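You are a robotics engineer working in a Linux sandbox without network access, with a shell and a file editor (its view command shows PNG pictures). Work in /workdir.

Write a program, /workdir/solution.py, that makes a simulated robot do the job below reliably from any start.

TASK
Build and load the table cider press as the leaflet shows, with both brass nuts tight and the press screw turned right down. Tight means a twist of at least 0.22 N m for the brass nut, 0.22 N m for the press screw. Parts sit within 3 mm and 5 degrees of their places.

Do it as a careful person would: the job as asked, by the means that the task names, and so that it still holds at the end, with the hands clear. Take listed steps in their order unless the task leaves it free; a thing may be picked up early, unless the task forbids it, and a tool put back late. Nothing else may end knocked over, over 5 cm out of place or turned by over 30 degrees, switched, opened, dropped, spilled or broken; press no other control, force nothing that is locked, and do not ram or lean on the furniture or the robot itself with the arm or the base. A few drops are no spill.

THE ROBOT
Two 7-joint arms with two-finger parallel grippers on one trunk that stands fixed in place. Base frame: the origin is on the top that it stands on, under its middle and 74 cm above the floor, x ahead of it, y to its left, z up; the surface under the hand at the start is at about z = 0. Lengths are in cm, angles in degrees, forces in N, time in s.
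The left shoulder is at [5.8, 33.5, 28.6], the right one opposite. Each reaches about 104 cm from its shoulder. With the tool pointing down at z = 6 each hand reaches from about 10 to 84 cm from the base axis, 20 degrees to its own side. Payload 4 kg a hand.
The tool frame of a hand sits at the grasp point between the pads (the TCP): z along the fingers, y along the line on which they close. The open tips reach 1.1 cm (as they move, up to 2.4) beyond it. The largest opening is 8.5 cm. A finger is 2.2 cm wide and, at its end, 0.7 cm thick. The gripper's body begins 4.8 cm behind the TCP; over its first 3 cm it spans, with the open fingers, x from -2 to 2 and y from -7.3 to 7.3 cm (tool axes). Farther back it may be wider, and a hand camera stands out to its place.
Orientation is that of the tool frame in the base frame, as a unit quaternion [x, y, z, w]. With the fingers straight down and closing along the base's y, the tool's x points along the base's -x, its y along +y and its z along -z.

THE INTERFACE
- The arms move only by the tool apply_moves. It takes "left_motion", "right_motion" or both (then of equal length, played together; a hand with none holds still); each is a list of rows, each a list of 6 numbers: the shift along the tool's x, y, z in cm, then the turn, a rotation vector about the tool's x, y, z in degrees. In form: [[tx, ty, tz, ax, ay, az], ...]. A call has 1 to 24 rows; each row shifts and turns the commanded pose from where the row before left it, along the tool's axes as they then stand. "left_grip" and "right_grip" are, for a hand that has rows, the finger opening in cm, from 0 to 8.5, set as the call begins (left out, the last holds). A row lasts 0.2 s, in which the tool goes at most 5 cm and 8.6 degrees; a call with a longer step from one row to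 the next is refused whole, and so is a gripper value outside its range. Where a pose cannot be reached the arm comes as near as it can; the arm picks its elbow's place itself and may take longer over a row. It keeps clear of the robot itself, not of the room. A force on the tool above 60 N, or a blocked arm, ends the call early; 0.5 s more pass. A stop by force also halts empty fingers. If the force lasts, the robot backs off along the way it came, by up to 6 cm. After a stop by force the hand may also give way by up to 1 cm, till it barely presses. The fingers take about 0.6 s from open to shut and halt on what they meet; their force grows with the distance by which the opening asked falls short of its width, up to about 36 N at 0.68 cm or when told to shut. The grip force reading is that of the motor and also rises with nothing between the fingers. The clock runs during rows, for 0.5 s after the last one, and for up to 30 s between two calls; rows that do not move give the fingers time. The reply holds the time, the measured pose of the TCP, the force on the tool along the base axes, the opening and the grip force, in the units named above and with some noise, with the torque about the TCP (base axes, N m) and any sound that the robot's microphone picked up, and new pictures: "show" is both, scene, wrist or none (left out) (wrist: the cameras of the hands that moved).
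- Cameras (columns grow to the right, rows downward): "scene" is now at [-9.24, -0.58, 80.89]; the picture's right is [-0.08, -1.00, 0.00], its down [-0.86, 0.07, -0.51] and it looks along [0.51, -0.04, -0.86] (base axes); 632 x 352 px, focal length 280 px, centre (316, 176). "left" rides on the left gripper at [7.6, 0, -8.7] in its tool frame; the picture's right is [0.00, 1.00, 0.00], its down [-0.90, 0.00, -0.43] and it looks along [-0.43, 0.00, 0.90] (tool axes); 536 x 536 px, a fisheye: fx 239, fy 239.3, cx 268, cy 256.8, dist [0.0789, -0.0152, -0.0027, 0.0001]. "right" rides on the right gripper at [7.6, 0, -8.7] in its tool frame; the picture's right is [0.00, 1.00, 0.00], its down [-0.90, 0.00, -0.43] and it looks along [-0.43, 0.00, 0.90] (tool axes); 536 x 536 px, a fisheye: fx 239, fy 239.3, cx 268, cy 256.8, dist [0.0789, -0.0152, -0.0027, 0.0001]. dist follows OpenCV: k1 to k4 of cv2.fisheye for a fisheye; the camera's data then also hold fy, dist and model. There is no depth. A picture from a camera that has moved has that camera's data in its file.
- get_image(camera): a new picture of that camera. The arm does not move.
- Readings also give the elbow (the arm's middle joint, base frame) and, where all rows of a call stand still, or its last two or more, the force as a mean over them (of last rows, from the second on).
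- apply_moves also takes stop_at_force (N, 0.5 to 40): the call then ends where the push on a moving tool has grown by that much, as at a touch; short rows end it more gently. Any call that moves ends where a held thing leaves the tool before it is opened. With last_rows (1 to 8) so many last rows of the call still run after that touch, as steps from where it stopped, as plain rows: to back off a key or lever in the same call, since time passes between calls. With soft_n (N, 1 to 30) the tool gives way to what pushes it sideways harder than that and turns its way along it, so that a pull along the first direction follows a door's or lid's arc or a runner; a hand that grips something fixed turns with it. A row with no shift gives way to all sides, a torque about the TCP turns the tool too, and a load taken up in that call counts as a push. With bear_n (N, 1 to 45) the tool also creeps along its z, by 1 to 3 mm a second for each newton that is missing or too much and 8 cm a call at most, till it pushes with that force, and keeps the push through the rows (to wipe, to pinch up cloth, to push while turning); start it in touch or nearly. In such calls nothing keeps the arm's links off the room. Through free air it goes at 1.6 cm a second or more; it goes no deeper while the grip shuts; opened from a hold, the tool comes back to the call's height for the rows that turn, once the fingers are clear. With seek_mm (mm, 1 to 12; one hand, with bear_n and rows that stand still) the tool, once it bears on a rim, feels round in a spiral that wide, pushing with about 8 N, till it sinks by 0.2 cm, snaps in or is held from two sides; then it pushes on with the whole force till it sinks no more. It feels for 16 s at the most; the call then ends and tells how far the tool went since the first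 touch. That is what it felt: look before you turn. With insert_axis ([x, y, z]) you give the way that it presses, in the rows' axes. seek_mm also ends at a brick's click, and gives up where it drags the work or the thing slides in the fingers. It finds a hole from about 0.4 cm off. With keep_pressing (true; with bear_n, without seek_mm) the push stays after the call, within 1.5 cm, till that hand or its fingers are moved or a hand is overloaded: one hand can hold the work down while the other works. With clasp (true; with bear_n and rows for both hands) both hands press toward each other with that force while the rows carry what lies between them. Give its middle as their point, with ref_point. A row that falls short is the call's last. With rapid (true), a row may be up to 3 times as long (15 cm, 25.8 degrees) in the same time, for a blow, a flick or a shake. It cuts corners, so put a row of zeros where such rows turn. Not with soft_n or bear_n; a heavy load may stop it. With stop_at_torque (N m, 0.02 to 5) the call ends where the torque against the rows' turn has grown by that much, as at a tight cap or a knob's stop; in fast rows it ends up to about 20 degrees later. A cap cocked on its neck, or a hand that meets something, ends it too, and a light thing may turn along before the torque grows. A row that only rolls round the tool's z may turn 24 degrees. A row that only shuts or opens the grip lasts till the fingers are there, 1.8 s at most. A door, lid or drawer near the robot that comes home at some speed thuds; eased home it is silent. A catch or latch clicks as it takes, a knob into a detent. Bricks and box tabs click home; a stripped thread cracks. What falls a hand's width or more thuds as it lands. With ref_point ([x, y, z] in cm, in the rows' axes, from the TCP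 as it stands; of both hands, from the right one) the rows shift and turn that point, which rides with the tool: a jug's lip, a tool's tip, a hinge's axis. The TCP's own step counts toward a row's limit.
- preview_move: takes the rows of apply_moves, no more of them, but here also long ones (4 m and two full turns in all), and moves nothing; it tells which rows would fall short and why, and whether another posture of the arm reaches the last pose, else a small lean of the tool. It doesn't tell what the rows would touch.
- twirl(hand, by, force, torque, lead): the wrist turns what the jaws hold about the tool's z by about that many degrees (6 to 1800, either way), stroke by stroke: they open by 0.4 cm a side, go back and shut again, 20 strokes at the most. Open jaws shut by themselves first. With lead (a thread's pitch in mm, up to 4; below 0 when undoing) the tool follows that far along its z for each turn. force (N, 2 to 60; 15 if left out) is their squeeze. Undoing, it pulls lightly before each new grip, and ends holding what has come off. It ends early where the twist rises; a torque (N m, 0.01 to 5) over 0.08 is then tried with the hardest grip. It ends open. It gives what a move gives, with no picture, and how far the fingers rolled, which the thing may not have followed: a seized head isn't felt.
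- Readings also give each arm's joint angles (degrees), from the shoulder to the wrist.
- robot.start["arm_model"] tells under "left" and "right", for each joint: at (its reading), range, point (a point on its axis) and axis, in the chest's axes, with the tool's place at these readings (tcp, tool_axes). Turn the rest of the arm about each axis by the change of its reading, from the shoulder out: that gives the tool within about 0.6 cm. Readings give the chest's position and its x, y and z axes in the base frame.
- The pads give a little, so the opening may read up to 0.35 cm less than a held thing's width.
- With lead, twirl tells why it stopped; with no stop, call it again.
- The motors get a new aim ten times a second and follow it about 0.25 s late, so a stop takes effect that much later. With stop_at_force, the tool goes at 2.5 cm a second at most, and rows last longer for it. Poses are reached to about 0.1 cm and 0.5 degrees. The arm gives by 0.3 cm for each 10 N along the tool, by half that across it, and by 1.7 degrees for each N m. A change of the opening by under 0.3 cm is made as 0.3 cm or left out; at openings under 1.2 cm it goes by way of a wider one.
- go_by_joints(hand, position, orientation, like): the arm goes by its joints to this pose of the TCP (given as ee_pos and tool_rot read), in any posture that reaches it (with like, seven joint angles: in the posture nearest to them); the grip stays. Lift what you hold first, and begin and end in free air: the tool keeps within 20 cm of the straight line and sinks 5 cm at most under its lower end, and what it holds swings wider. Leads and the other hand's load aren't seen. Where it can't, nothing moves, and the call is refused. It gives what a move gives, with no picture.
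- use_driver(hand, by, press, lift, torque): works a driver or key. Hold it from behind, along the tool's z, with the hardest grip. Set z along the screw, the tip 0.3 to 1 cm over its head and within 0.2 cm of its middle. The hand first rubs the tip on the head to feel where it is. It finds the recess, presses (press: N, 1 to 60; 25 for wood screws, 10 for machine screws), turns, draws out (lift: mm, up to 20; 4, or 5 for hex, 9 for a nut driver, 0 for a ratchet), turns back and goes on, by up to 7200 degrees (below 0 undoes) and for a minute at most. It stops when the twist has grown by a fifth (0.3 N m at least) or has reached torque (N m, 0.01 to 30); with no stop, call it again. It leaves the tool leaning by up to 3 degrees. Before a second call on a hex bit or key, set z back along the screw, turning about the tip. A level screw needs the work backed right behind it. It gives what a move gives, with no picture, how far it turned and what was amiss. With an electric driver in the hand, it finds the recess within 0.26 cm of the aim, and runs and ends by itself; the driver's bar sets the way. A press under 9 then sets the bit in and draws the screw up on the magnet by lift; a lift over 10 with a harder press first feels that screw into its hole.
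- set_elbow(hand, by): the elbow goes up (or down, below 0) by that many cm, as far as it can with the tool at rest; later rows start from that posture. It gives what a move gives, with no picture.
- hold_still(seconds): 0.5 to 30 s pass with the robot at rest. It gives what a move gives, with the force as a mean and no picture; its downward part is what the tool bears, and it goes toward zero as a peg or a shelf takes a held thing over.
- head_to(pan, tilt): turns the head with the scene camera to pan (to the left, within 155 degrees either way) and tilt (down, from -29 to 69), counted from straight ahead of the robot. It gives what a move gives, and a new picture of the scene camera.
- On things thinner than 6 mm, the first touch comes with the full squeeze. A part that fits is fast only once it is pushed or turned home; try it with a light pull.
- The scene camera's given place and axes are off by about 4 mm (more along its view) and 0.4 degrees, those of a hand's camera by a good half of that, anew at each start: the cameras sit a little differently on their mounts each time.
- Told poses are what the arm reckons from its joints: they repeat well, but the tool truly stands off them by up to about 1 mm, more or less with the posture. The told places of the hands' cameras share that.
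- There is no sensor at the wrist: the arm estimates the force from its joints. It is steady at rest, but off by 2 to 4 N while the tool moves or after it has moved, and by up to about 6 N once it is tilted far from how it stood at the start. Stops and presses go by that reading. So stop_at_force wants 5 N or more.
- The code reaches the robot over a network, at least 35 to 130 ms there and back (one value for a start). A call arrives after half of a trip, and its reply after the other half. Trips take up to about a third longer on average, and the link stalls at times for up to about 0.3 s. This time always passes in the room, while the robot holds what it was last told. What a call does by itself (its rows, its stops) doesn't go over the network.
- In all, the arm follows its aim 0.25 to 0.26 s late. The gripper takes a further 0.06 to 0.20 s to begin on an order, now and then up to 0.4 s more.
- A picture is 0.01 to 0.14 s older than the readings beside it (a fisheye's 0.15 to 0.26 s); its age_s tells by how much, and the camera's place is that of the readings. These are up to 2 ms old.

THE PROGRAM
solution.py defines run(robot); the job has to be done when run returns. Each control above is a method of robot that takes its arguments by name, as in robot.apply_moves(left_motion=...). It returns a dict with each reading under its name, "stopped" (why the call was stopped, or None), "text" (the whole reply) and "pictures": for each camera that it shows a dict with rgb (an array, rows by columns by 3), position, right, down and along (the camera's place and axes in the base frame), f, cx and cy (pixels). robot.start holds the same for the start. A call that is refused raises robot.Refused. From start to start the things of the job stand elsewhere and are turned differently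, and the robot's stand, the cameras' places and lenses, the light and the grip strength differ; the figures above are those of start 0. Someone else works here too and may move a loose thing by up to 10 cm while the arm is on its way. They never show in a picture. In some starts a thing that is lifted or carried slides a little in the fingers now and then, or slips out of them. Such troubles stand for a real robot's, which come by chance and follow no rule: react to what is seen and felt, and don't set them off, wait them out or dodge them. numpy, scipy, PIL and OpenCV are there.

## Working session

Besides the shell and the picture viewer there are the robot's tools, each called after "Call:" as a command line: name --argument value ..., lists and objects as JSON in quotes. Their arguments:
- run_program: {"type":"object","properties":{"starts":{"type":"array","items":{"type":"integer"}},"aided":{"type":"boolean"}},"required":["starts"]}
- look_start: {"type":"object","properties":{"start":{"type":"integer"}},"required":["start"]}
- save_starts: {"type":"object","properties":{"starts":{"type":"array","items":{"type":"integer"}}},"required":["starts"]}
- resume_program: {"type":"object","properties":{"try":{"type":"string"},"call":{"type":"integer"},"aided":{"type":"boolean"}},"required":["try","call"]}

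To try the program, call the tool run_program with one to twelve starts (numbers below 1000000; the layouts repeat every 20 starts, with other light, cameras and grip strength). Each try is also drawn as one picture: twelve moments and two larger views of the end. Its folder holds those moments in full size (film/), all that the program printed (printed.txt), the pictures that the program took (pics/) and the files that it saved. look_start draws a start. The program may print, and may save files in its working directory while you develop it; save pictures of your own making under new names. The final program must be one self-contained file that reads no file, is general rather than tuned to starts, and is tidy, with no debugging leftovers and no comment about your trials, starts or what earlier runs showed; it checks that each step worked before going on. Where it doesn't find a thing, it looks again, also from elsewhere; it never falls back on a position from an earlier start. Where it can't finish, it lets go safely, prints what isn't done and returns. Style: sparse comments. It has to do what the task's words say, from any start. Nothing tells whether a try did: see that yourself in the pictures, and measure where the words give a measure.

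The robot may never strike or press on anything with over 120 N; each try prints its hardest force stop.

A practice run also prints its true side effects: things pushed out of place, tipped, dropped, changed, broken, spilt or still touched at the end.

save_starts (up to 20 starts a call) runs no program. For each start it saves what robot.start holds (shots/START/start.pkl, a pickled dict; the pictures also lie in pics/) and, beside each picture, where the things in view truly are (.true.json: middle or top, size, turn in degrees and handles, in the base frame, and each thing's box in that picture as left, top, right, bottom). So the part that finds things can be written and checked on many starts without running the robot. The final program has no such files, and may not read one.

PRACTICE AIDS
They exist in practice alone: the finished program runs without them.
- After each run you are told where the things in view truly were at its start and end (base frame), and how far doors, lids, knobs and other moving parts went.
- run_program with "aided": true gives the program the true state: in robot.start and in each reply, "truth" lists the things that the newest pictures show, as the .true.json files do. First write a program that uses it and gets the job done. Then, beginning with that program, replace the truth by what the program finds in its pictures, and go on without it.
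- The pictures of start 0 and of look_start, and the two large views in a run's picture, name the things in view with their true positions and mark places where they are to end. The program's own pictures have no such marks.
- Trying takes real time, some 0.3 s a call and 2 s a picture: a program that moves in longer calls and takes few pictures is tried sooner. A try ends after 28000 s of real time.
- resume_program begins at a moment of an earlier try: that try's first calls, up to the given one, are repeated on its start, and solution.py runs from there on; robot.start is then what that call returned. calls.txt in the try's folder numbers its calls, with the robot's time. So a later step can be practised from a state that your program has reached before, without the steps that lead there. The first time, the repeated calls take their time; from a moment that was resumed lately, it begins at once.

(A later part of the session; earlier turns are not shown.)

```bash
cd /workdir && for s in 86 106; do echo == $s; sed -n '/NUTS/,$p' runs/022_start$s/log.txt | cut -c1-230 | head -70; done; grep -n "nut" runs/022_start86/log.txt | head -3 | cut -c1-300
```

```text
== 86
[96 210] NUTS
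[96 210] BRING brass nut
[96 210]  plan right 1.45 [23.81 24.46  2.08] w 2.93 tilt 0.0 0.0 to [35.19 -0.24 20.78] 
[98 217]  confirm [-0.    0.14  0.  ] [('s nut', 0.78), ('s nut', 0.81), ('s nut', 0.77), ('s nut', 0.53), ('s nut', 0.57), ('ollar', None), ('ollar', 0.05), ('stave', 0.88), ('stave', 0.73), ('stave', 0.85), ('stave', 0.9)] 
[98 217]  plan right 0.81 [23.81 24.59  2.08] w 2.93 tilt 0.0 0.0 to [35.19 -0.24 20.78] 
[100 220]    call set_elbow {'by': 20} [23.78 24.63  8.98] F [0.0, 1.0, -0.3] T [-0.22, -0.06, 0.0] o 4.73 j7 -91.5  ['right hand out of reach, approached as far as the arm can: row 1']
[101 221]  confirm [ 0.08 -0.03  0.  ] [('s nut', 0.78), ('s nut', 0.81), ('s nut', 0.79), ('s nut', 0.51), ('s nut', 0.37), ('ollar', None), ('ollar', 0.04), ('stave', 0.76), ('stave', 0.72), ('stave', 0.85), ('stave', 0.81)] 
[105 228]  picked 2.91
[107 232]  sight hold [-0.  0.  0.] [0. 0. 0.] seat [-0.19 -0.08  0.  ] [0.8, 0.67, 0.03, 0.17, 0.25, 0.76] 
[110 236]  sight hold [ 0. -0. -0.] [0. 0. 0.] seat [-0.01 -0.01 -0.  ] [0.68, 0.48, 0.08, 0.26, 0.27, 0.8] 
[113 241]    call apply_moves {'stop_at_force': 6.5} [34.99 -0.32 22.61] F [-0.3, 0.4, 1.0] T [-0.29, -0.03, -0.06] o 2.91 j7 -96.0 stopped in row 8 (right hand): the force on the tool changed by as muc []
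[113 241]  release at [ 0.02 -0.02  0.04] F [-0.3, 0.4, 1.0]
[116 244]  seated [0.01 0.01 0.  ] [('s nut', 0.73)] 
[116 244] BRING brass nut
[116 244]  plan left 30.38 [42.52 26.43  0.89] w 3.2 tilt 45.0 44.83 to [ 56.75 -28.03   2.69] SPOT
[118 251]    call set_elbow {'by': 20} [ 30.25 -53.02  37.52] F [0.2, 0.0, 0.2] T [-0.07, 0.08, -0.02] o 4.76 j7 -5.4  ['right hand out of reach, approached as far as the arm can: row 1']
[120 256]    call set_elbow {'by': 20} [38.16 22.69 17.57] F [-0.3, 0.2, 0.1] T [0.17, -0.08, 0.13] o 8.51 j7 -16.1  ['left hand out of reach, approached as far as the arm can: row 1']
[121 257]  confirm [-0.21 -0.05 -0.01] [('s nut', 0.21), ('s nut', 0.29), ('s nut', 0.33), ('s nut', 0.26), ('s nut', 0.21), ('ollar', 0.4), ('ollar', None), ('stave', 0.8), ('stave', 0.41)] 
[121 257]  plan left 29.8 [42.31 26.38  0.88] w 3.2 tilt 45.0 45.0 to [ 56.75 -28.03   2.69] SPOT
[123 262] PRINT Trying again: the brass nut is not where it was [('s nut', 0.3), ('s nut', 0.21), ('s nut', 0.28), ('s nut', 0.24), ('ollar', 0.18), ('ollar', 0.49)]
[131 275] REVIEW (array([42.31, 26.38]), 22) missing [] foot ring [ 57.3 -27.5   2.3] 0.65 ; top hoop [ 79.1 -26.3   2.2] 0.73 ; pulp bag [ 68.6 -13.5   5.2] 0.54 ; pressing plate [ 66.2 -46.6   3.1] 0.56 ; stave [ 6.9 14.6  6.2] 
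[131 275] BRING brass nut
[131 275]  plan left 4.54 [64.06  8.22  2.03] w 2.93 tilt 36.78 46.8 to [ 50.39 -16.04  20.78] 
[133 286]    call set_elbow {'by': 20} [58.86  2.06 15.37] F [-0.8, -0.3, 1.3] T [0.06, -0.11, -0.34] o 5.04 j7 -109.6  ['left hand out of reach, approached as far as the arm can: row 1']
[134 287] PRINT Trying again: the brass nut is not where it was [('s nut', 0.03), ('s nut', 0.09)]
[142 299] REVIEW (array([64.06,  8.22]), 22) missing ['brass nut'] foot ring [ 57.3 -27.5   2.3] 0.65 ; top hoop [ 79.1 -26.3   2.2] 0.73 ; pulp bag [ 68.3 -13.6   5.2] 0.54 ; pressing plate [ 66.2 -46.6   3.1] 0.56 ; stave [ 6.9 
[142 299] BRING brass nut
[142 299]  plan left 23.07 [43.07 26.79  1.49] w 3.2 tilt 12.0 12.0 to [48.35 10.18  2.69] SPOT
[144 311]  confirm [-0.58 -0.35  0.04] [('s nut', 0.51), ('s nut', 0.59), ('s nut', 0.51), ('s nut', 0.6), ('s nut', 0.53), ('ollar', 0.24), ('ollar', 0.38), ('stave', 0.9), ('stave', 0.88)] 
[144 311]  plan left 6.49 [42.49 26.44  1.53] w 2.93 tilt 52.33 48.24 to [ 50.24 -16.04  20.78] 
[146 315]  confirm [ 0.08 -0.   -0.03] [('s nut', 0.55), ('s nut', 0.61), ('s nut', 0.6), ('s nut', 0.48), ('s nut', 0.47), ('ollar', 0.32), ('ollar', 0.12), ('stave', 0.9), ('stave', 0.78)] 
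[150 322]  picked 3.0
[152 329]    call set_elbow {'by': 20} [ 49.98 -13.74  26.98] F [-1.9, 0.8, 0.2] T [0.11, -0.17, 0.44] o 3.0 j7 92.4  ['left hand out of reach, approached as far as the arm can: row 1']
[153 330]  sight hold [ 0. -0. -0.] [ 0. -0.  0.] seat [ 0.04  0.08 -0.  ] [0.07, 0.07, 0.1, 0.11, 0.06, 0.1, 0.08, 0.09, 0.08, 0.06, 0.04, 0.06, 0.05, 0.07, 0.07, 0.07, 0.04, 0.06, 0.09, 0.03, 0.04, 0.1, 0.09, None] 
[156 334]  sight hold [-0. -0.  0.] [-0. -0.  0.] seat [0.02 0.01 0.  ] [0.09, 0.15, 0.13, 0.11, 0.09, 0.09, 0.12, 0.09, 0.08, 0.08, 0.07, 0.07, 0.09, 0.07, 0.08, 0.04, 0.04, 0.08, 0.09, 0.03, 0.02, 0.15, 0.18, None] 
[159 338]    call apply_moves {'stop_at_force': 6.5} [ 49.76 -13.72  23.47] F [-1.0, 0.9, 0.8] T [0.06, -0.17, 0.16] o 3.0 j7 97.2 stopped in row 5 (left hand): the force on the tool changed by as much []
[160 339]    call apply_moves {'stop_at_force': 6.5} [ 49.76 -13.7   23.47] F [-1.9, 1.1, 0.2] T [-0.06, -0.19, 0.26] o 3.0 j7 97.2 stopped in row 4 (left hand): the force on the tool changed by as much []
[162 341]  sight hold [-0.  0.  0.] [ 0. -0.  0.] seat [-0.    0.01 -0.  ] [0.07, 0.11, 0.08, 0.07, 0.07, 0.08, 0.1, 0.08, 0.07, 0.11, 0.03, 0.05, 0.06, 0.04, 0.07, 0.04, 0.03, 0.05, 0.1, 0.03, 0.02, 0.15, 0.11, None] 
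[165 345]    call apply_moves {'stop_at_force': 6.5} [ 49.81 -13.67  23.47] F [-0.5, 0.6, 0.9] T [0.04, -0.08, 0.14] o 3.0 j7 97.9 stopped in row 5 (left hand): the force on the tool changed by as much []
[166 347]    call apply_moves {'stop_at_force': 6.5} [ 49.82 -13.67  23.47] F [-0.3, 1.1, 1.0] T [-0.08, -0.1, 0.12] o 3.0 j7 98.0 stopped in row 4 (left hand): the force on the tool changed by as much []
[167 364]    call apply_moves {'bear_n': 8, 'seek_mm': 1.5} [ 49.74 -13.56  23.43] F [-0.5, -0.9, 5.9] T [-0.25, -0.18, 0.16] o 3.0 j7 97.5  ['the left tool went since the first touch: [-0.11, 0.11, -0.03]']
[168 365]    call apply_moves {'stop_at_force': 6.5} [ 49.75 -13.5   23.45] F [-1.4, 1.6, 0.4] T [-0.06, -0.19, 0.25] o 3.0 j7 96.8 stopped in row 4 (left hand): the force on the tool changed by as much []
[169 371]    call apply_moves {'bear_n': 8, 'seek_mm': 4} [ 49.35 -13.95  22.87] F [-0.8, 1.9, 0.8] T [-0.1, -0.06, 0.18] o 3.0 j7 98.4 stopped in row 4 (left hand): it sank and bears again, or is held from ['the left tool went si
[170 372]    call apply_moves {'stop_at_force': 6.5} [ 49.35 -13.94  22.86] F [-1.3, 1.5, 0.9] T [-0.02, -0.04, 0.16] o 3.0 j7 99.1 stopped in row 3 (left hand): the force on the tool changed by as much []
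[170 372]  release at [-0.41 -0.28  0.84] F [-1.3, 1.5, 0.9]
[171 374]    call apply_moves {'left_grip': 4.73} [ 49.36 -13.94  22.84] F [-1.2, 1.5, -0.5] T [-0.15, -0.12, 0.26] o 4.79 j7 98.5  ['heard: thud']
[177 383]  track brass nut [  50.54  -15.95   18.02   -0.     -0.   -139.45] moved [ 0.24 -0.   -1.88] score 0.2 base [ 42.52  -8.17   1.2    0.     0.   135.03]
[177 383] PRINT Trying again: the brass nut is not in its place [('s nut', 0.16), ('s nut', 0.16), ('s nut', 0.2), ('s nut', 0.17)]
[186 403]    call set_elbow {'by': 20} [ 43.97 -24.83  22.32] F [0.0, 0.7, 0.7] T [-0.09, 0.02, 0.02] o 4.76 j7 2.8  ['right hand out of reach, approached as far as the arm can: row 1']
[187 404] REVIEW (array([ 50.3 , -15.95]), 22) missing ['brass nut'] foot ring [ 57.3 -27.8   2.3] 0.65 ; top hoop [ 79.1 -26.3   2.2] 0.73 ; pulp bag [ 68.3 -13.5   5.2] 0.54 ; pressing plate [ 66.2 -46.6   3.1] 0.56 ; stave [ 6.
[187 404] BRING brass nut
[187 404]  plan
[187 404] FREE brass nut
[205 441]    call set_elbow {'by': 20} [ 59.68 -50.52  21.33] F [0.3, 0.9, 0.4] T [-0.07, 0.24, 0.13] o 4.76 j7 31.1  ['right hand out of reach, approached as far as the arm can: row 1']
[226 482] REVIEW (array([48, -2]), 58) missing ['brass nut'] foot ring [ 57.4 -27.6   2.3] 0.65 ; top hoop [ 79.3 -26.3   2.2] 0.73 ; pulp bag [ 68.5 -13.4   5.2] 0.54 ; pressing plate [ 66.3 -46.5   3.1] 0.56 ; stave [ 7.  14.8  
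[226 482] PRINT Trying again: no way to take the brass nut where it was [('s nut', 0.14), ('s nut', 0.18), ('s nut', 0.15), ('s nut', 0.07), ('s nut', 0.15), ('s nut', 0.13)]
[226 482] BRING brass nut
[226 482]  plan
[226 482] FREE brass nut
[236 528]    call set_elbow {'by': 20} [24.79 37.13 21.29] F [-1.1, 0.2, -1.3] T [0.01, -0.04, -0.06] o 4.79 j7 128.6  ['left hand out of reach, approached as far as the arm can: row 1']
[264 581] REVIEW (array([48, -2]), 58) missing ['brass nut'] foot ring [ 57.4 -27.6   2.3] 0.65 ; top hoop [ 79.2 -26.3   2.2] 0.73 ; pulp bag [ 68.3 -13.5   5.2] 0.54 ; pressing plate [ 66.3 -46.5   3.1] 0.56 ; stave [ 6.9 14.6  
[264 581] PRINT Trying again: no way to take the brass nut where it was [('s nut', 0.08), ('s nut', 0.23), ('s nut', 0.19), ('s nut', 0.15), ('s nut', 0.2), ('s nut', 0.1)]
[264 581] BRING brass nut
[264 581]  plan
[264 581] FREE brass nut
[268 605]    call set_elbow {'by': 20} [49.39 -2.72 21.31] F [-0.7, 0.0, 0.0] T [-0.05, -0.17, 0.16] o 4.76 j7 -52.5  ['right hand out of reach, approached as far as the arm can: row 1']
[303 665]  track base [ 42.89  -8.23   1.2    0.    -0.   134.19] moved [ 0.24 -0.12  0.  ] score 0.44 base [ 42.89  -8.23   1.2    0.    -0.   134.19]
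[303 665] REVIEW (array([48, -2]), 58) missing ['brass nut'] foot ring [ 57.5 -27.7   2.3] 0.65 ; top hoop [ 79.1 -26.3   2.2] 0.73 ; pulp bag [ 68.4 -13.4   5.2] 0.54 ; pressing plate [ 66.3 -46.6   3.2] 0.56 ; stave [ 7.1 14.8  
[303 665] PRINT Trying again: no way to take the brass nut where it was [('s nut', 0.28), ('s nut', 0.26), ('ollar', 0.03), ('ollar', 0.04), ('s nut', 0.12), ('s nut', 0.07)]
[303 665] BRING brass nut
== 106
[97 220] NUTS
[97 220] BRING brass nut
[97 220]  plan right 0.98 [23.97 24.54  2.08] w 2.93 tilt 0.0 0.0 to [34.89 -0.23 20.78] 
[99 225]  confirm [-0.27  0.05  0.05] [('s nut', 0.75), ('s nut', 0.83), ('s nut', 0.76), ('s nut', 0.5), ('ollar', None), ('ollar', 0.03), ('stave', 0.83), ('stave', 0.82), ('stave', 0.83), ('stave', 0.89)] 
[99 225]  plan right 0.9 [23.7  24.59  2.13] w 2.93 tilt 0.48 3.22 to [ 50.41 -15.82  20.78] 
[101 228]  confirm [ 0.07 -0.02 -0.01] [('s nut', 0.74), ('s nut', 0.74), ('s nut', 0.72), ('s nut', 0.46), ('s nut', 0.39), ('ollar', None), ('ollar', 0.03), ('stave', 0.8), ('stave', 0.79), ('stave', 0.84), ('stave', 0.81)] 
[105 236]  picked 2.94
[106 237]    call apply_moves {} [23.75 24.63 15.42] F [0.2, -0.1, 0.2] T [0.06, 0.04, 0.1] o 0.0 j7 -93.9 stopped in row 4 (right hand): the held thing left the tool; the comma []
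[106 237] PRINT Trying again: the brass nut slipped out [('ollar', None), ('ollar', 0.03), ('stave', 0.8), ('stave', 0.79), ('stave', 0.84), ('stave', 0.81)]
[115 254] REVIEW (array([23.77, 24.63]), 22) missing [] foot ring [ 57.2 -27.4   2.3] 0.76 ; top hoop [ 79.1 -26.    2.2] 0.84 ; pulp bag [ 68.4 -13.2   5.2] 0.67 ; pressing plate [ 66.4 -46.3   3.1] 0.65 ; stave [ 6.9 14.6  6.2] 
[115 254] BRING brass nut
[115 254]  plan right 1.24 [23.29 25.33  2.08] w 2.93 tilt 0.0 0.0 to [34.89 -0.23 20.78] 
[117 268]  confirm [0.01 0.   0.  ] [('s nut', 0.78), ('s nut', 0.79), ('s nut', 0.78), ('s nut', 0.52), ('s nut', 0.54), ('ollar', None), ('ollar', 0.02), ('stave', 0.87), ('stave', 0.63), ('stave', 0.76), ('stave', 0.84), ('stav
[117 268]  plan right 0.82 [23.3  25.33  2.08] w 2.93 tilt 0.0 0.0 to [34.89 -0.23 20.78] 
[119 271]  confirm [-0.01  0.01  0.  ] [('s nut', 0.39), ('s nut', 0.41), ('s nut', 0.39), ('s nut', 0.26), ('s nut', 0.26), ('ollar', None), ('ollar', 0.02), ('stave', 0.86), ('stave', 0.63), ('stave', 0.76), ('stave', 0.84), ('s
[123 278] PRINT Trying again: the jaws miss the brass nut [('ollar', 0.02), ('stave', 0.86), ('stave', 0.63), ('stave', 0.76), ('stave', 0.84), ('stave', 0.8)]
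[131 292] REVIEW (array([23.28, 25.34]), 22) missing [] foot ring [ 57.2 -27.4   2.3] 0.76 ; top hoop [ 79.1 -26.    2.2] 0.84 ; pulp bag [ 68.4 -13.2   5.2] 0.67 ; pressing plate [ 66.4 -46.3   3.1] 0.65 ; stave [ 6.9 14.6  6.2] 
[131 292] BRING brass nut
[131 292]  plan right 0.99 [26.32 18.8   2.08] w 2.93 tilt 0.0 0.0 to [ 50.41 -15.82  20.78] 
[133 297]  confirm [ 0.02 -0.01 -0.  ] [('s nut', 0.7), ('s nut', 0.7), ('s nut', 0.69), ('s nut', 0.32), ('ollar', None), ('ollar', 0.02), ('stave', 0.86), ('stave', 0.76), ('stave', 0.93), ('stave', 0.79), ('stave', 0.84), ('scr
[133 297]  plan right 0.8 [26.34 18.79  2.08] w 2.93 tilt 0.0 0.0 to [ 50.41 -15.82  20.78] 
[135 301]  confirm [ 0.03 -0.01 -0.  ] [('s nut', 0.84), ('s nut', 0.85), ('s nut', 0.84), ('s nut', 0.58), ('s nut', 0.41), ('ollar', None), ('ollar', 0.03), ('stave', 0.72), ('stave', 0.76), ('stave', 0.93), ('stave', 0.79), ('s
[139 308]  picked 2.94
[141 314]  sight hold [-0.  0. -0.] [-0. -0.  0.] seat [0.06 0.03 0.  ] [0.79, 0.64, 0.07, 0.25, 0.32, 0.68] 
[144 317]  sight hold [ 0.  0. -0.] [0. 0. 0.] seat [-0.02 -0.03  0.  ] [0.7, 0.43, 0.08, 0.27, 0.26, 0.7] 
[147 322]    call apply_moves {'stop_at_force': 6.5} [ 50.44 -15.84  22.71] F [0.7, -1.2, 2.9] T [0.21, -0.08, 0.08] o 2.94 j7 -26.4 stopped in row 8 (right hand): the force on the tool changed by as muc []
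[147 322]  release at [ 0.03 -0.03  0.05] F [0.7, -1.2, 2.9]
[150 326]  seated [-0.   -0.05  0.  ] [('s nut', 0.81)] 
[150 326] BRING brass nut
[150 326]  plan left 7.03 [42.5  26.51  1.51] w 2.93 tilt 50.47 45.39 to [34.89 -0.28 20.78] 
[153 333]    call set_elbow {'by': 20} [36.5  25.7  18.56] F [-3.1, -2.8, -1.9] T [0.09, -0.07, 0.07] o 8.51 j7 16.6  ['left hand out of reach, approached as far as the arm can: row 1']
[154 334]  confirm [ 0.31 -0.03  0.13] [('s nut', 0.4), ('s nut', 0.47), ('s nut', 0.35), ('s nut', 0.37), ('s nut', 0.25), ('ollar', 0.39), ('ollar', 0.14), ('stave', 0.82), ('stave', 0.39)] 
[154 334]  plan left 6.52 [42.8  26.48  1.64] w 2.93 tilt 50.67 45.74 to [34.89 -0.28 20.78] 
[156 339]    call set_elbow {'by': 20} [44.21 26.95  8.56] F [-0.9, -3.2, -1.4] T [0.37, 0.35, -0.36] o 4.74 j7 -35.7  ['left hand out of reach, approached as far as the arm can: row 1']
[157 340]  confirm [-0.01 -0.06 -0.13] [('s nut', 0.46), ('s nut', 0.51), ('s nut', 0.21), ('s nut', 0.38), ('s nut', 0.21), ('ollar', 0.6), ('ollar', 0.14), ('stave', 0.77), ('stave', 0.39)] 
[161 348]  picked 2.94
[163 354]  sight hold [-0. -0. -0.] [ 0. -0.  0.] seat [ 0.2  -0.01 -0.  ] [0.23, 0.23, 0.19, 0.15, 0.15, 0.23, 0.17, 0.23, 0.2, 0.16, 0.07, 0.11, 0.07, 0.1, 0.08, 0.04, 0.04, 0.09, 0.08, 0.03, 0.04, 0.42, 0.34, 0.69] 
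[166 358]  sight hold [-0.  0.  0.] [-0.  0. -0.] seat [ 0.03 -0.06 -0.  ] [0.08, 0.1, 0.07, 0.06, 0.07, 0.08, 0.08, 0.09, 0.1, 0.06, 0.05, 0.04, 0.04, 0.05, 0.04, 0.02, 0.03, 0.04, 0.06, 0.02, 0.03, 0.19, 0.14, 0.69] 
[169 362]    call apply_moves {'stop_at_force': 6.5} [33.43  0.45 23.75] F [-3.0, -1.3, 0.1] T [0.21, -0.3, 0.33] o 2.94 j7 -122.9 stopped in row 3 (left hand): the force on the tool changed by as much []
[171 364]  sight hold [-0. -0. -0.] [0. 0. 0.] seat [-0.02 -0.   -0.  ] [0.09, 0.06, 0.06, 0.06, 0.07, 0.1, 0.09, 0.08, 0.07, 0.07, 0.05, 0.04, 0.05, 0.05, 0.05, 0.04, 0.01, 0.04, 0.04, 0.03, 0.04, 0.12, 0.13, 0.66] 
[174 367]    call apply_moves {'stop_at_force': 6.5} [33.38  0.5  23.77] F [-2.3, -1.0, 1.1] T [0.17, -0.2, 0.29] o 2.94 j7 -123.2 stopped in row 4 (left hand): the force on the tool changed by as much []
[175 368]    call apply_moves {'stop_at_force': 6.5} [33.4   0.46 23.79] F [-1.8, -1.9, 0.3] T [0.17, -0.26, 0.26] o 2.94 j7 -121.8 stopped in row 3 (left hand): the force on the tool changed by as much []
[176 386]    call apply_moves {'bear_n': 8, 'seek_mm': 1.5} [33.37  0.49 23.75] F [-3.1, -2.2, 6.7] T [-0.04, -0.21, 0.08] o 2.91 j7 -124.1  ['the left tool went since the first touch: [-0.04, 0.04, -0.03]']
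[177 387]    call apply_moves {'stop_at_force': 6.5} [33.38  0.54 23.74] F [-1.4, -0.5, 0.7] T [0.06, -0.08, 0.05] o 2.94 j7 -123.4 stopped in row 3 (left hand): the force on the tool changed by as much []
[178 397]    call apply_moves {'bear_n': 8, 'seek_mm': 4} [33.01  0.27 22.24] F [-2.7, -0.4, -0.4] T [0.14, -0.29, 0.26] o 2.91 j7 -130.1 stopped in row 4 (left hand): it sank and bears again, or is held from ['the left tool went 
[179 398]  release at [-0.34 -0.23 -0.09] F [-2.7, -0.3, -0.3]
[186 409]  seated [-0.05  0.01  0.  ] [('s nut', 0.3), ('s nut', 0.54)] 
[186 409] TIGHTEN brass nut [ 50.64 -15.96  19.9   -0.     0.   -14.67]
[191 423]  track brass nut [ 50.48 -15.79  19.92  -0.     0.   -14.69] moved [-0.16  0.18  0.02] score 0.69 base [ 42.87  -8.13   1.2    0.     0.   134.95]
[196 431] TIGHTEN brass nut [ 34.8   -0.19  19.9   -0.     0.   -15.16]
[200 442]  track brass nut [ 34.89  -0.29  19.96  -0.     0.   -15.49] moved [ 0.09 -0.1   0.06] score 0.67 base [ 42.63  -7.98   1.2    0.     0.   135.  ]
[205 451] END
3:[38 80] SURVEY [array([ 0.24,  0.26,  0.51, -0.33, -0.13, -0.08]), array([-0.03,  0.09,  0.08, -0.24,  0.06,  0.03])] missing ['brass nut'] 
24:      brass nut [23.8 24.5  2.1] 0.85  
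25:      brass nut [42.5 26.4  0.9] 0.31 180 
```

```bash
cd /workdir; wc -l src/*; cat src/70_job.py
```

```text
  137 src/10_geometry.py
  206 src/20_shapes.py
   76 src/25_kit.py
  327 src/30_vision.py
  241 src/40_world.py
  178 src/50_arm.py
  261 src/60_plan.py
  474 src/70_job.py
 1900 total


# ---------------------------------------------------------------- the job

PATIENCE = 1600  # seconds after which a step is not tried again


class Job:
    def __init__(self, robot):
        self.robot, self.arms = robot, [Arm(robot, side) for side in ('right', 'left')]
        self.world = World([arm.shoulder for arm in self.arms])
        self.planner = Planner(self.world, self.arms)
        self.arm, self.stood, self.unsure, self.tight = self.arms[1], None, [], []
        self.faults = Trouble, robot.Refused, ValueError, IndexError

    @property
    def time(self):
        return max(arm.reading['time'] for arm in self.arms)

    def build(self):
        self.insist(self.survey)
        for step in STEPS:
            self.insist(self.carry_out, step)

    def carry_out(self, step):
        while self.planner.seats(step):
            self.bring(step)
        if step.shape is STAVE:
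            self.true_up()
        for thing in self.world.seated(step.shape):
            if step.shape in THREADS and thing not in self.tight:
                self.tighten(thing)

    def insist(self, action, *what):
        began = self.time
        for tries_left in reversed(range(25)):
            try:
                self.recover()
                return action(*what)
            except self.faults as trouble:
                if not tries_left or self.time > began + PATIENCE:
                    raise
                print('Trying again:', trouble)
                if getattr(trouble, 'place', None) is not None:
                    self.unsure.append(trouble.place)

    def recover(self):
        """Frees the hand and looks at the places where something went wrong."""
        arm = self.arm
        if arm.load and not arm.holding:
            self.world.things.remove(arm.load)
            arm.load = None
        if arm.load:
            held = Grasp(arm.load, arm.load.local, arm.width)
            plan = self.planner.best([held], self.planner.spots(arm.load, self.stood), [arm], arm)
            if not plan:
                raise Trouble(f'no room to set the {arm.load.shape.name} down')
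            self.place(plan.seat)
        while self.unsure:
            place = self.unsure[0] * FLAT
            views = self.look_over(place + 9 * heading(np.arange(4) * 90 + self.arm.roll), 31)
            self.world.review(views, (place[:2], 22))
            self.unsure = [other for other in self.unsure if length(other * FLAT - place) > 8]

    def finish(self):
        """Sets down what the hand holds, takes the arms away and tells what is not done."""
        self.unsure = []
        try:
            self.insist(self.use, None)
        except self.faults:
            arm, held = self.arm, self.arm.holding
            arm.load = None
            if held:
                arm.feel(raised(arm.T, 1 - at(arm.T)[2]), 0.3)
                arm.grip(arm.opening + 2)
            arm.line(raised(arm.T, 12))
        for step in STEPS:
            parts = self.world.seated(step.shape)
            if len(parts) < step.shape.count:
                print(f'Not done: {step.shape.name}, {len(parts)} of {step.shape.count} in place')
            elif step.shape in THREADS and any(part not in self.tight for part in parts):
                print(f'Not done: {step.shape.name} not tight')

    # ------------------------------------------------------------ getting about

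    def use(self, arm):
        for other in sorted(self.arms, key=lambda other: other is not self.arm):
            if other is not arm and other.off(other.park) > 5:
                self.arm = other
                self.travel(other.park)
        self.arm = arm or self.arm

    def travel(self, goal, opening=None):
        arm = self.arm
        for _ in range(3):
            path = self.planner.route(arm, goal, max(opening or 0, arm.opening))
            if arm.follow(path, 3.3 if arm.load else 4.5, opening):
                raise Trouble('the hand met something on its way', at(arm.T))
            arm.mind_elbow()
            if arm.off(goal) < 0.8:
                return
        self.planner.failed.append(goal)
        raise Trouble('the hand falls short of a pose')

    def look_from(self, goal, opening=None):
        self.travel(goal, opening)
        return self.arm.look()

    def look_over(self, places, height):
        views, arms = [], sorted(self.arms, key=lambda arm: arm is not self.arm)
        costs = np.array([[self.planner.outlook(arm, place, height)[1] for arm in arms] for place in places]) + [0, 1]
        for i, arm in enumerate(arms):
            own = list(places[(costs.argmin(1) == i) & np.isfinite(costs[:, i])])
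            while own:
                self.use(arm)
                own.sort(key=lambda place: -length(place - at(arm.T)))
                views.append(self.look_from(self.planner.outlook(arm, own.pop(), height)[0]))
        return views

    # ------------------------------------------------------------ finding things

    def survey(self):
        world = self.world
        world.things = [thing for thing in world.things if thing.shape in (TABLE, MAST, COLUMN)]
        early = [View(picture) for picture in self.robot.start['pictures'].values()]
        if self.arm.reading is self.robot.start:
            world.find(BASE, early, WORKSPACE)
        if not world.all(BASE):
            world.find(BASE, self.look_over(mesh((30, 48, 66), (-24, 0, 24), [0]), 40), WORKSPACE)
        if not world.all(BASE):
            raise Trouble('the press base is not to be seen')
        *others, base = sorted(world.all(BASE), key=trust)
        world.things = world.without(*others)
        views = [view for arm in self.arms for view in self.calibrate(arm, base)]
        world.find_mat(views + early, WORKSPACE)
        places = np.vstack([mesh((-38, -21, 21, 38), (-9, 9), [0]), mesh((-10, 10), [21], [0])])
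        views += self.look_over(carry(world.all(MAT)[0].T, places), 38)
        world.find_mat(views, WORKSPACE)
        world.fence_leaflet(views, WORKSPACE)
        for shape in RING, HOOP, BAG, PLATE, BEAM, RACK, STAVE, HOLDER, NUT, WASHER, SCREW:
            world.find(shape, views, WORKSPACE)
        self.planner.unseen = []

    def calibrate(self, arm, base):
        """Views of the base from three sides tell how the hand's camera sits on its mount."""
        self.use(arm)
        rolls = np.array([120, 0, -120]) * (1 if arm.roll > 0 else -1)
        views = [self.look_from(arm.upright(at(base.T) * FLAT + 30 * UP, roll) @ pose((-2, 0, 0))) for roll in rolls]
        search(base, views, [], [1.2, 1.2, 0, 0, 0, 4], tries=300)
        fit(base, views, [], [1, 1, 0, 0, 0, 3], reaches=(5, 5, 4, 3, 2, 1.5, 1), calibrate=True)
        base.trust = proof(base, views, []) or 0
        if base.trust < SURE:
            raise Trouble('the press base is not where it seemed to be')
        return views

    def seek(self, shape):
        """Looks for missing parts over all of the mat and round it, from other places each time."""
        shift = np.random.default_rng(round(self.time)).uniform(-6, 6, 3) * FLAT
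        places = mesh(range(-45, 46, 18), (-18, 0, 18), [0]) + shift
        self.world.review(self.look_over(carry(self.world.all(MAT)[0].T, places), 30), WORKSPACE)
        if not self.world.loose(shape):
            self.world.misses = []
            raise Trouble(f'a {shape.name} is not to be found')

    def confirm(self, thing, views):
        """Makes sure of the pose of a thing that is to be taken, and of what stands close to it."""
        world, place = self.world, thing.middle
        score = world.refit(thing, views, CLOSE)
        if score is None:
            return
        needed = max(LIKELY, 0.63 * min(thing.trust, 0.85) * (thing.shape.size > 6))
        if score < max(SURE, needed) or thing.trust < SURE or not thing.flat or thing.shape is NUT:
            other = Thing(thing.shape, thing.T, trust=0)
            world.things.remove(thing)
            if world.locate(other, views, askew=True) > score + 0.03 or lean(inverse(thing.T) @ other.T) > 150:
                thing.T, thing.flat, score = other.T, other.flat, other.trust
            world.things.append(thing)
        if score < needed:
            world.strike(thing)
            raise Trouble(f'the {thing.shape.name} is not where it was', place)
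        thing.trust = max(thing.trust, score)
        for other in [other for shape in (STAVE, BAG, SCREW) for other in world.loose(shape) if other is not thing]:
            if other.trust >= SURE and length(other.middle - place) < 14:
                score = world.refit(other, views)
                if score is not None and score < 0.15:
                    world.things.remove(other)
                    raise Trouble(f'a {other.shape.name} has moved', other.middle)

    # ------------------------------------------------------------ moving parts

    def bring(self, step):
        for _ in range(3):
            if all(thing.trust < LIKELY for thing in self.world.loose(step.shape)):
                self.seek(step.shape)
            plan = self.planner.fetch(step, self.world.loose(step.shape), self.arms, self.arm)
            if not plan:
                self.free(step)
                raise Trouble(f'no way to take the {step.shape.name} where it was')
            seat = self.pick(step, plan)
            self.place(seat)
            if seat.on:
                return
        raise Trouble(f'the {step.shape.name} cannot be held in a way that fits')

    def free(self, step):
        """Pushes a part that the jaws cannot get at into the open or, failing that, looks everything over again."""
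        strokes = [self.planner.shove(step, thing) for thing in self.world.loose(step.shape) if thing.trust >= SURE]
        if not any(strokes):
            return self.seek(step.shape)
        _, arm, thing, start, end = min(filter(None, strokes), key=first)
        self.use(arm)
        self.travel(raised(start, HOVER), 0)
        self.unsure.append(thing.middle + (at(end) - at(start)) / 2)
        if arm.feel(start, 0.3):
            arm.feel(end, 0.4)
            arm.line(moved(arm.T, unit(at(start) - at(end))), 1)
        arm.line(raised(arm.T, HOVER), 2)

    def approach(self, step, plan):
        """Brings the open hand over the part, and plans again with what it sees there."""
        arm, thing, planner, views = plan.arm, plan.grasp.thing, self.planner, []
        self.use(arm)
        above = planner.peek(arm, plan.grasp)
        if above is not None:
            views.append(self.look_from(above))
            self.confirm(thing, views)
            plan = planner.fetch(step, [thing], [arm], arm)
            if not plan:
                raise Trouble(f'the {thing.shape.name} is hard to get at', thing.middle)
        opening = planner.jaws(plan.grasp, thing.T, planner.obstacles(arm, thing))[1]
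        views.append(self.look_from(raised(plan.grasp.tool(), HOVER), opening))
        self.confirm(thing, views)
        if arm.off(plan.grasp.tool()) > HOVER + 3:
            raise Trouble(f'the {thing.shape.name} lies otherwise than it seemed to')
        if np.isinf(planner.jaws(plan.grasp, thing.T, planner.obstacles(arm, thing), slack=0.15)[0]):
            raise Trouble(f'no room for the fingers at the {thing.shape.name}')
        return plan

    def seize(self, grasp):
        """Comes down on a part and shuts the jaws. Tells whether they have it; if not, they are open again."""
        arm, goal, opening = self.arm, grasp.tool(), self.arm.opening
        if arm.feel(raised(goal, 1.2), 0.5):
            arm.feel(goal, 0.3)
        if arm.off(goal) > 0.35:
            raise Trouble(f'the fingers do not get down to the {grasp.thing.shape.name}', grasp.thing.middle)
        arm.grip(0)
        missed = abs(arm.opening - grasp.width) > 0.45
        if missed:
            arm.grip(opening)
        return not missed

    def pick(self, step, plan):
        """Takes the part, and tells which seat the grasp is meant for."""
        arm, thing = plan.arm, plan.grasp.thing
        try:
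            plan = self.approach(step, plan)
            if not self.seize(plan.grasp):
                self.world.strike(thing)
                raise Trouble(f'the jaws miss the {thing.shape.name}', thing.middle)
        except Trouble:
            self.planner.failed.append(plan.grasp.tool())
            thing.trust *= 0.75
            raise
        error = inverse(arm.T) @ plan.grasp.tool()
        self.stood, arm.load, arm.width = thing.T, thing, plan.grasp.width
        thing.on, thing.trust, thing.flat = arm, 1, False
        thing.local = pose(at(error) * [1, 0, 1], turn_of(error) * [0, 1, 0]) @ plan.grasp.hold
        arm.line(raised(arm.T, 4.5), 1.5)
        return plan.seat

    def check_hold(self, view, shaken):
        """The hold is taken to be as it was, unless the picture clearly shows that the part has slid or turned.
        A part that is held far from its middle is measured anyway."""
        arm, load = self.arm, self.arm.load
        others, pivot = self.world.without(load), arm.T @ pose((finger_tip(arm.width) - 0.8) * UP)

        def merit(T):
            guess = Thing(load.shape, T)
            fit(guess, [view], others, [0.08, 0.05, 0.08, 0.3, 0.5, 0.3], pivot, CLOSE[2:])
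            return proof(guess, [view], others) or 0

        then, across = -load.T[:3, :3] @ self.stood[2, :3], axis(arm.T, 1)
        ways = np.linspace(-UP, then, 1 + int(angle_between(-UP, then) / 20))
        ways = unit(ways - np.outer(ways @ across, across))
        slid = [moved(load.T, way * slide) for way in ways for slide in (0.3, 0.55, 0.8, 1.1)]
        guesses = [(max(merit(load.T), 0.25) + 0.2, load.T)] + [(merit(T), T) for T in slid]
        for swing_by in (12, 50) * bool(shaken or max(guesses, key=first)[0] < 0.5):
            guess = Thing(load.shape, load.T)
            search(guess, [view], others, [0.5, 0.05, 0.8, 2, swing_by, 2], pivot, 1500)
            fit(guess, [view], others, [0.1, 0.05, 0.1, 1, 2, 1], pivot)
            guesses.append((merit(guess.T) - 0.1, guess.T))
        load.T = max(guesses, key=first)[1]
        if length((load.middle - at(pivot)) * FLAT) > 5:
            guess = Thing(load.shape, load.T)
            search(guess, [view], others, [0.1, 0.05, 0.1, 2, 2, 3.5], pivot)
            fit(guess, [view], others, [0.05, 0.03, 0.05, 1, 1, 2], pivot)
            if (proof(guess, [view], others) or 0) > SURE:
                load.T = guess.T

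    def sight(self, seat, shaken=False):
        """Finds, in one picture, how the part sits in the fingers and where its seat is.
        Tells how wide and how far above the seat the fingers are to let go."""
        arm, thing = self.arm, self.arm.load
        arm.mind_elbow()
        view = arm.look()
        self.check_hold(view, shaken)
        if seat.on:
            before, others = seat.on.T, self.world.without(seat.on)
            if seat.on.shape is RING:
                self.world.follow_ring([view])
            fit(seat.on, [view], others, [0.15, 0.15, 0.15, 0, 0, 1], reaches=CLOSE[1:])
            found = proof(seat.on, [view], others)
            seat.on.T = raised(seat.on.T, (at(before) - at(seat.on.T))[2])
            if found is not None and found < 0.2:
                seat.on.T = before
                raise Trouble('the press is not where it was', seat.middle)
        held = Grasp(thing, thing.local, arm.width)
        cost, opening, drop = self.planner.jaws(held, seat.T, self.planner.obstacles(arm), seat.drop, 0.25)
        if np.isinf(cost + arm.effort(held.tool(seat.T))[0]):
            raise Trouble(f'the {thing.shape.name} has shifted in the fingers')
        return opening, drop

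    def place(self, seat):
        arm, thing = self.arm, self.arm.load

        def goal(rise):
            return raised(seat.T @ inverse(thing.local), rise)

        def height():
            return (thing.middle - seat.middle)[2]

        self.travel(goal(seat.above))
        for attempt in range(4):
            opening, drop = self.sight(seat, attempt > 0)
            if attempt == 0:
                arm.line(goal(height()), 2)
                if arm.feel(goal(seat.entry + 1), 0.5):
                    opening, drop = self.sight(seat)
            for rise in seat.entry + np.array([0.6, 0.3]):
                if height() > rise + 0.1:
                    arm.feel(goal(rise), 0.3)
            arm.feel(goal(drop or -0.15), 0.25)
            for spiral, caught in (1.5, drop + 0.3), (4, max(drop + 0.3, seat.entry - 0.5)):
                if attempt and seat.entry and height() > caught:
                    arm.send([STILL] * 4, bear_n=8, seek_mm=spiral, insert_axis=(-arm.T[2, :3]).tolist())
                    arm.feel(raised(arm.T, (drop or -0.15) - height()), 0.25)
            if height() < drop + 0.3 or not seat.entry or attempt and height() < 0.6 * seat.entry:
                return self.release(seat, opening)
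            if height() > seat.entry - 0.3:
                thing.T = raised(thing.T, seat.entry - height())
            arm.line(raised(arm.T, seat.entry + 0.9 - height()), 1)
        raise Trouble(f'the {thing.shape.name} does not go in', seat.middle)

    def release(self, seat, opening):
        """Lets go, and checks that the part has stayed at its seat."""
        arm, thing, world = self.arm, self.arm.load, self.world
        arm.load = None
        thing.attach(seat.on)
        thing.T, thing.flat = seat.T, True
        arm.grip(opening)
        arm.line(raised(arm.T, HOVER), 2)
        views, others = [arm.look()], world.without(thing)
        for second in False, True:
            if second:
                views += self.look_over(thing.middle * FLAT + 7 * heading(np.array([45, 225])), at(seat.T)[2] + 24)
            seen = Thing(thing.shape, seat.T)
            fit(seen, views, others, [0.15, 0.15, 0.15 if second else 0.02, 1.5, 1.5, 3], seat.T, CLOSE[1:])
            miss = inverse(seat.T) @ seen.T
            if (proof(seen, views, others) or 0) > LIKELY and length(at(miss)) < 0.21 and lean(miss) < 4:
                thing.T = seen.T if thing.shape is STAVE else turned(moved(seat.T, (seen.middle - seat.middle) * FLAT),
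                                                                     turn_of(seen.T @ inverse(seat.T)) * UP)
                return
        if thing.shape is NUT:
            self.gauge(thing, views)
        world.things.remove(thing)
        thing.attach(None)
        if world.locate(thing, views, askew=True) > LIKELY:
            world.things.append(thing)
        raise Trouble(f'the {thing.shape.name} is not in its place', None if thing in world.things else seat.middle)

    def true_up(self):
        """Draws the foot ring back into line by its staves, as long as one of its slots is well out of place."""
        world, planner, (base,), (ring,) = self.world, self.planner, self.world.all(BASE), self.world.all(RING)
        for strokes_left in reversed(range(7)):
            views = self.look_over(carry(base.T, mesh([0], (-5, 5), [0])), 32)
            world.refit(base, views)
            world.follow_ring(views, 3)
            ring.T = raised(ring.T, (at(base.T @ STEPS[0].places[0]) - at(ring.T))[2])
            errors = {stave: (nearest(at(base.T @ SLOTS), stave.middle) - nearest(at(ring.T @ SLOTS), stave.middle))
                      * FLAT for stave in world.seated(STAVE)}
            staves = sorted(errors, key=lambda stave: -length(errors[stave]))
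            if length(errors[staves[0]]) < (0.18 if strokes_left > 2 else 0.26):
                return
            plans = (planner.best(list(planner.grasps(stave)), [Seat(STAVE, stave.T)], self.arms, self.arm)
                     for stave in staves)
            plan = next(filter(None, plans), None)
            if plan and strokes_left:
                self.drag(plan, errors[plan.grasp.thing])
        print('Not done: foot ring, out of line')

    def drag(self, plan, by):
        """Moves the foot ring by a stave that stands in it."""
        arm, stave = plan.arm, plan.grasp.thing
        opening = self.planner.jaws(plan.grasp, stave.T, self.planner.obstacles(arm, stave))[1]
        self.use(arm)
        self.travel(raised(plan.grasp.tool(), HOVER), opening)
        if self.seize(plan.grasp):
            arm.feel(moved(plan.grasp.tool(), by + SLOT_PLAY * unit(by)), 0.15)
            arm.grip(opening)
            stave.on.T = moved(stave.on.T, by / 2)
        arm.line(raised(arm.T, HOVER), 2)

    # ------------------------------------------------------------ threads

    def gauge(self, thing, views):
        """Finds how high a threaded part stands, and tells whether the views show it.
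        Only a nut that is upside down gets lower than its thread allows."""
        before, (base,) = thing.T, self.world.all(BASE)
        if self.world.track(thing, views, [0.8, 0.8, 1.3, 0, 0, 30]) < LIKELY:
            thing.T = before
            return False
        if thing.shape is NUT and (at(thing.T) - at(base.T))[2] < THREADS[NUT][1] - 0.3:
            thing.attach(None)
            thing.T = thing.T @ OVERTURN
            raise Trouble('a brass nut is upside down')
        return True

    def tighten(self, thing):
        lead, home = THREADS[thing.shape]
        point, _, width, bite, _ = thing.shape.grips[0]
        world, base = self.world, self.world.all(BASE)[0]

        def over(arm, roll, rise):
            return arm.upright(at(thing.T) + (point[2] + finger_tip(width) - bite + rise) * UP, roll)

        def measure(rolls):
            views = [self.look_from(over(arm, roll, 4), width + 1.8) for roll in rolls]
            if not self.gauge(thing, views):
                raise Trouble(f'the {thing.shape.name} is not to be seen', thing.middle)
            seen = thing.T
            world.refit(base, views, CLOSE)
            thing.T = seen

        arm = min(self.arms, key=lambda arm: arm.effort(over(arm, 0, 0), HOVER)[0] + (arm is not self.arm))
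        self.use(arm)
        measure((90, -90))
        goal = over(arm, 0, 0)
        goal = turned(goal, UP * wrap(bearing(axis(thing.T, 0)) - bearing(axis(goal, 0)), 60))
        self.travel(raised(goal, 2.5))
        try:
            if not (arm.feel(raised(goal, 1), 0.4) and arm.feel(goal, 0.25)):
                raise Trouble(f'the fingers do not get down to the {thing.shape.name}')
            stops = []
            while len(stops) < 7 and sum(map(bool, stops)) < 2:
                stops.append(arm.call('twirl', hand=arm.side, by=720, lead=lead, torque=TORQUE) or '')
                if length((at(arm.T) - at(goal)) * FLAT) > 0.6:
                    raise Trouble(f'the hand has strayed from the {thing.shape.name}', thing.middle)
        finally:
            arm.grip(width + 1.8)
            arm.line(raised(arm.T, 4), 2)
        measure((-90, 90))
        if 'torque asked for' not in stops[-1] or (at(thing.T) - at(base.T))[2] > home + 0.3:
            raise Trouble(f'the {thing.shape.name} is not down and tight')
        self.tight.append(thing)


def run(robot):
    job = Job(robot)
    try:
        job.build()
    except job.faults as trouble:
        print('Stopping:', trouble)
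    finally:
        job.finish()
```

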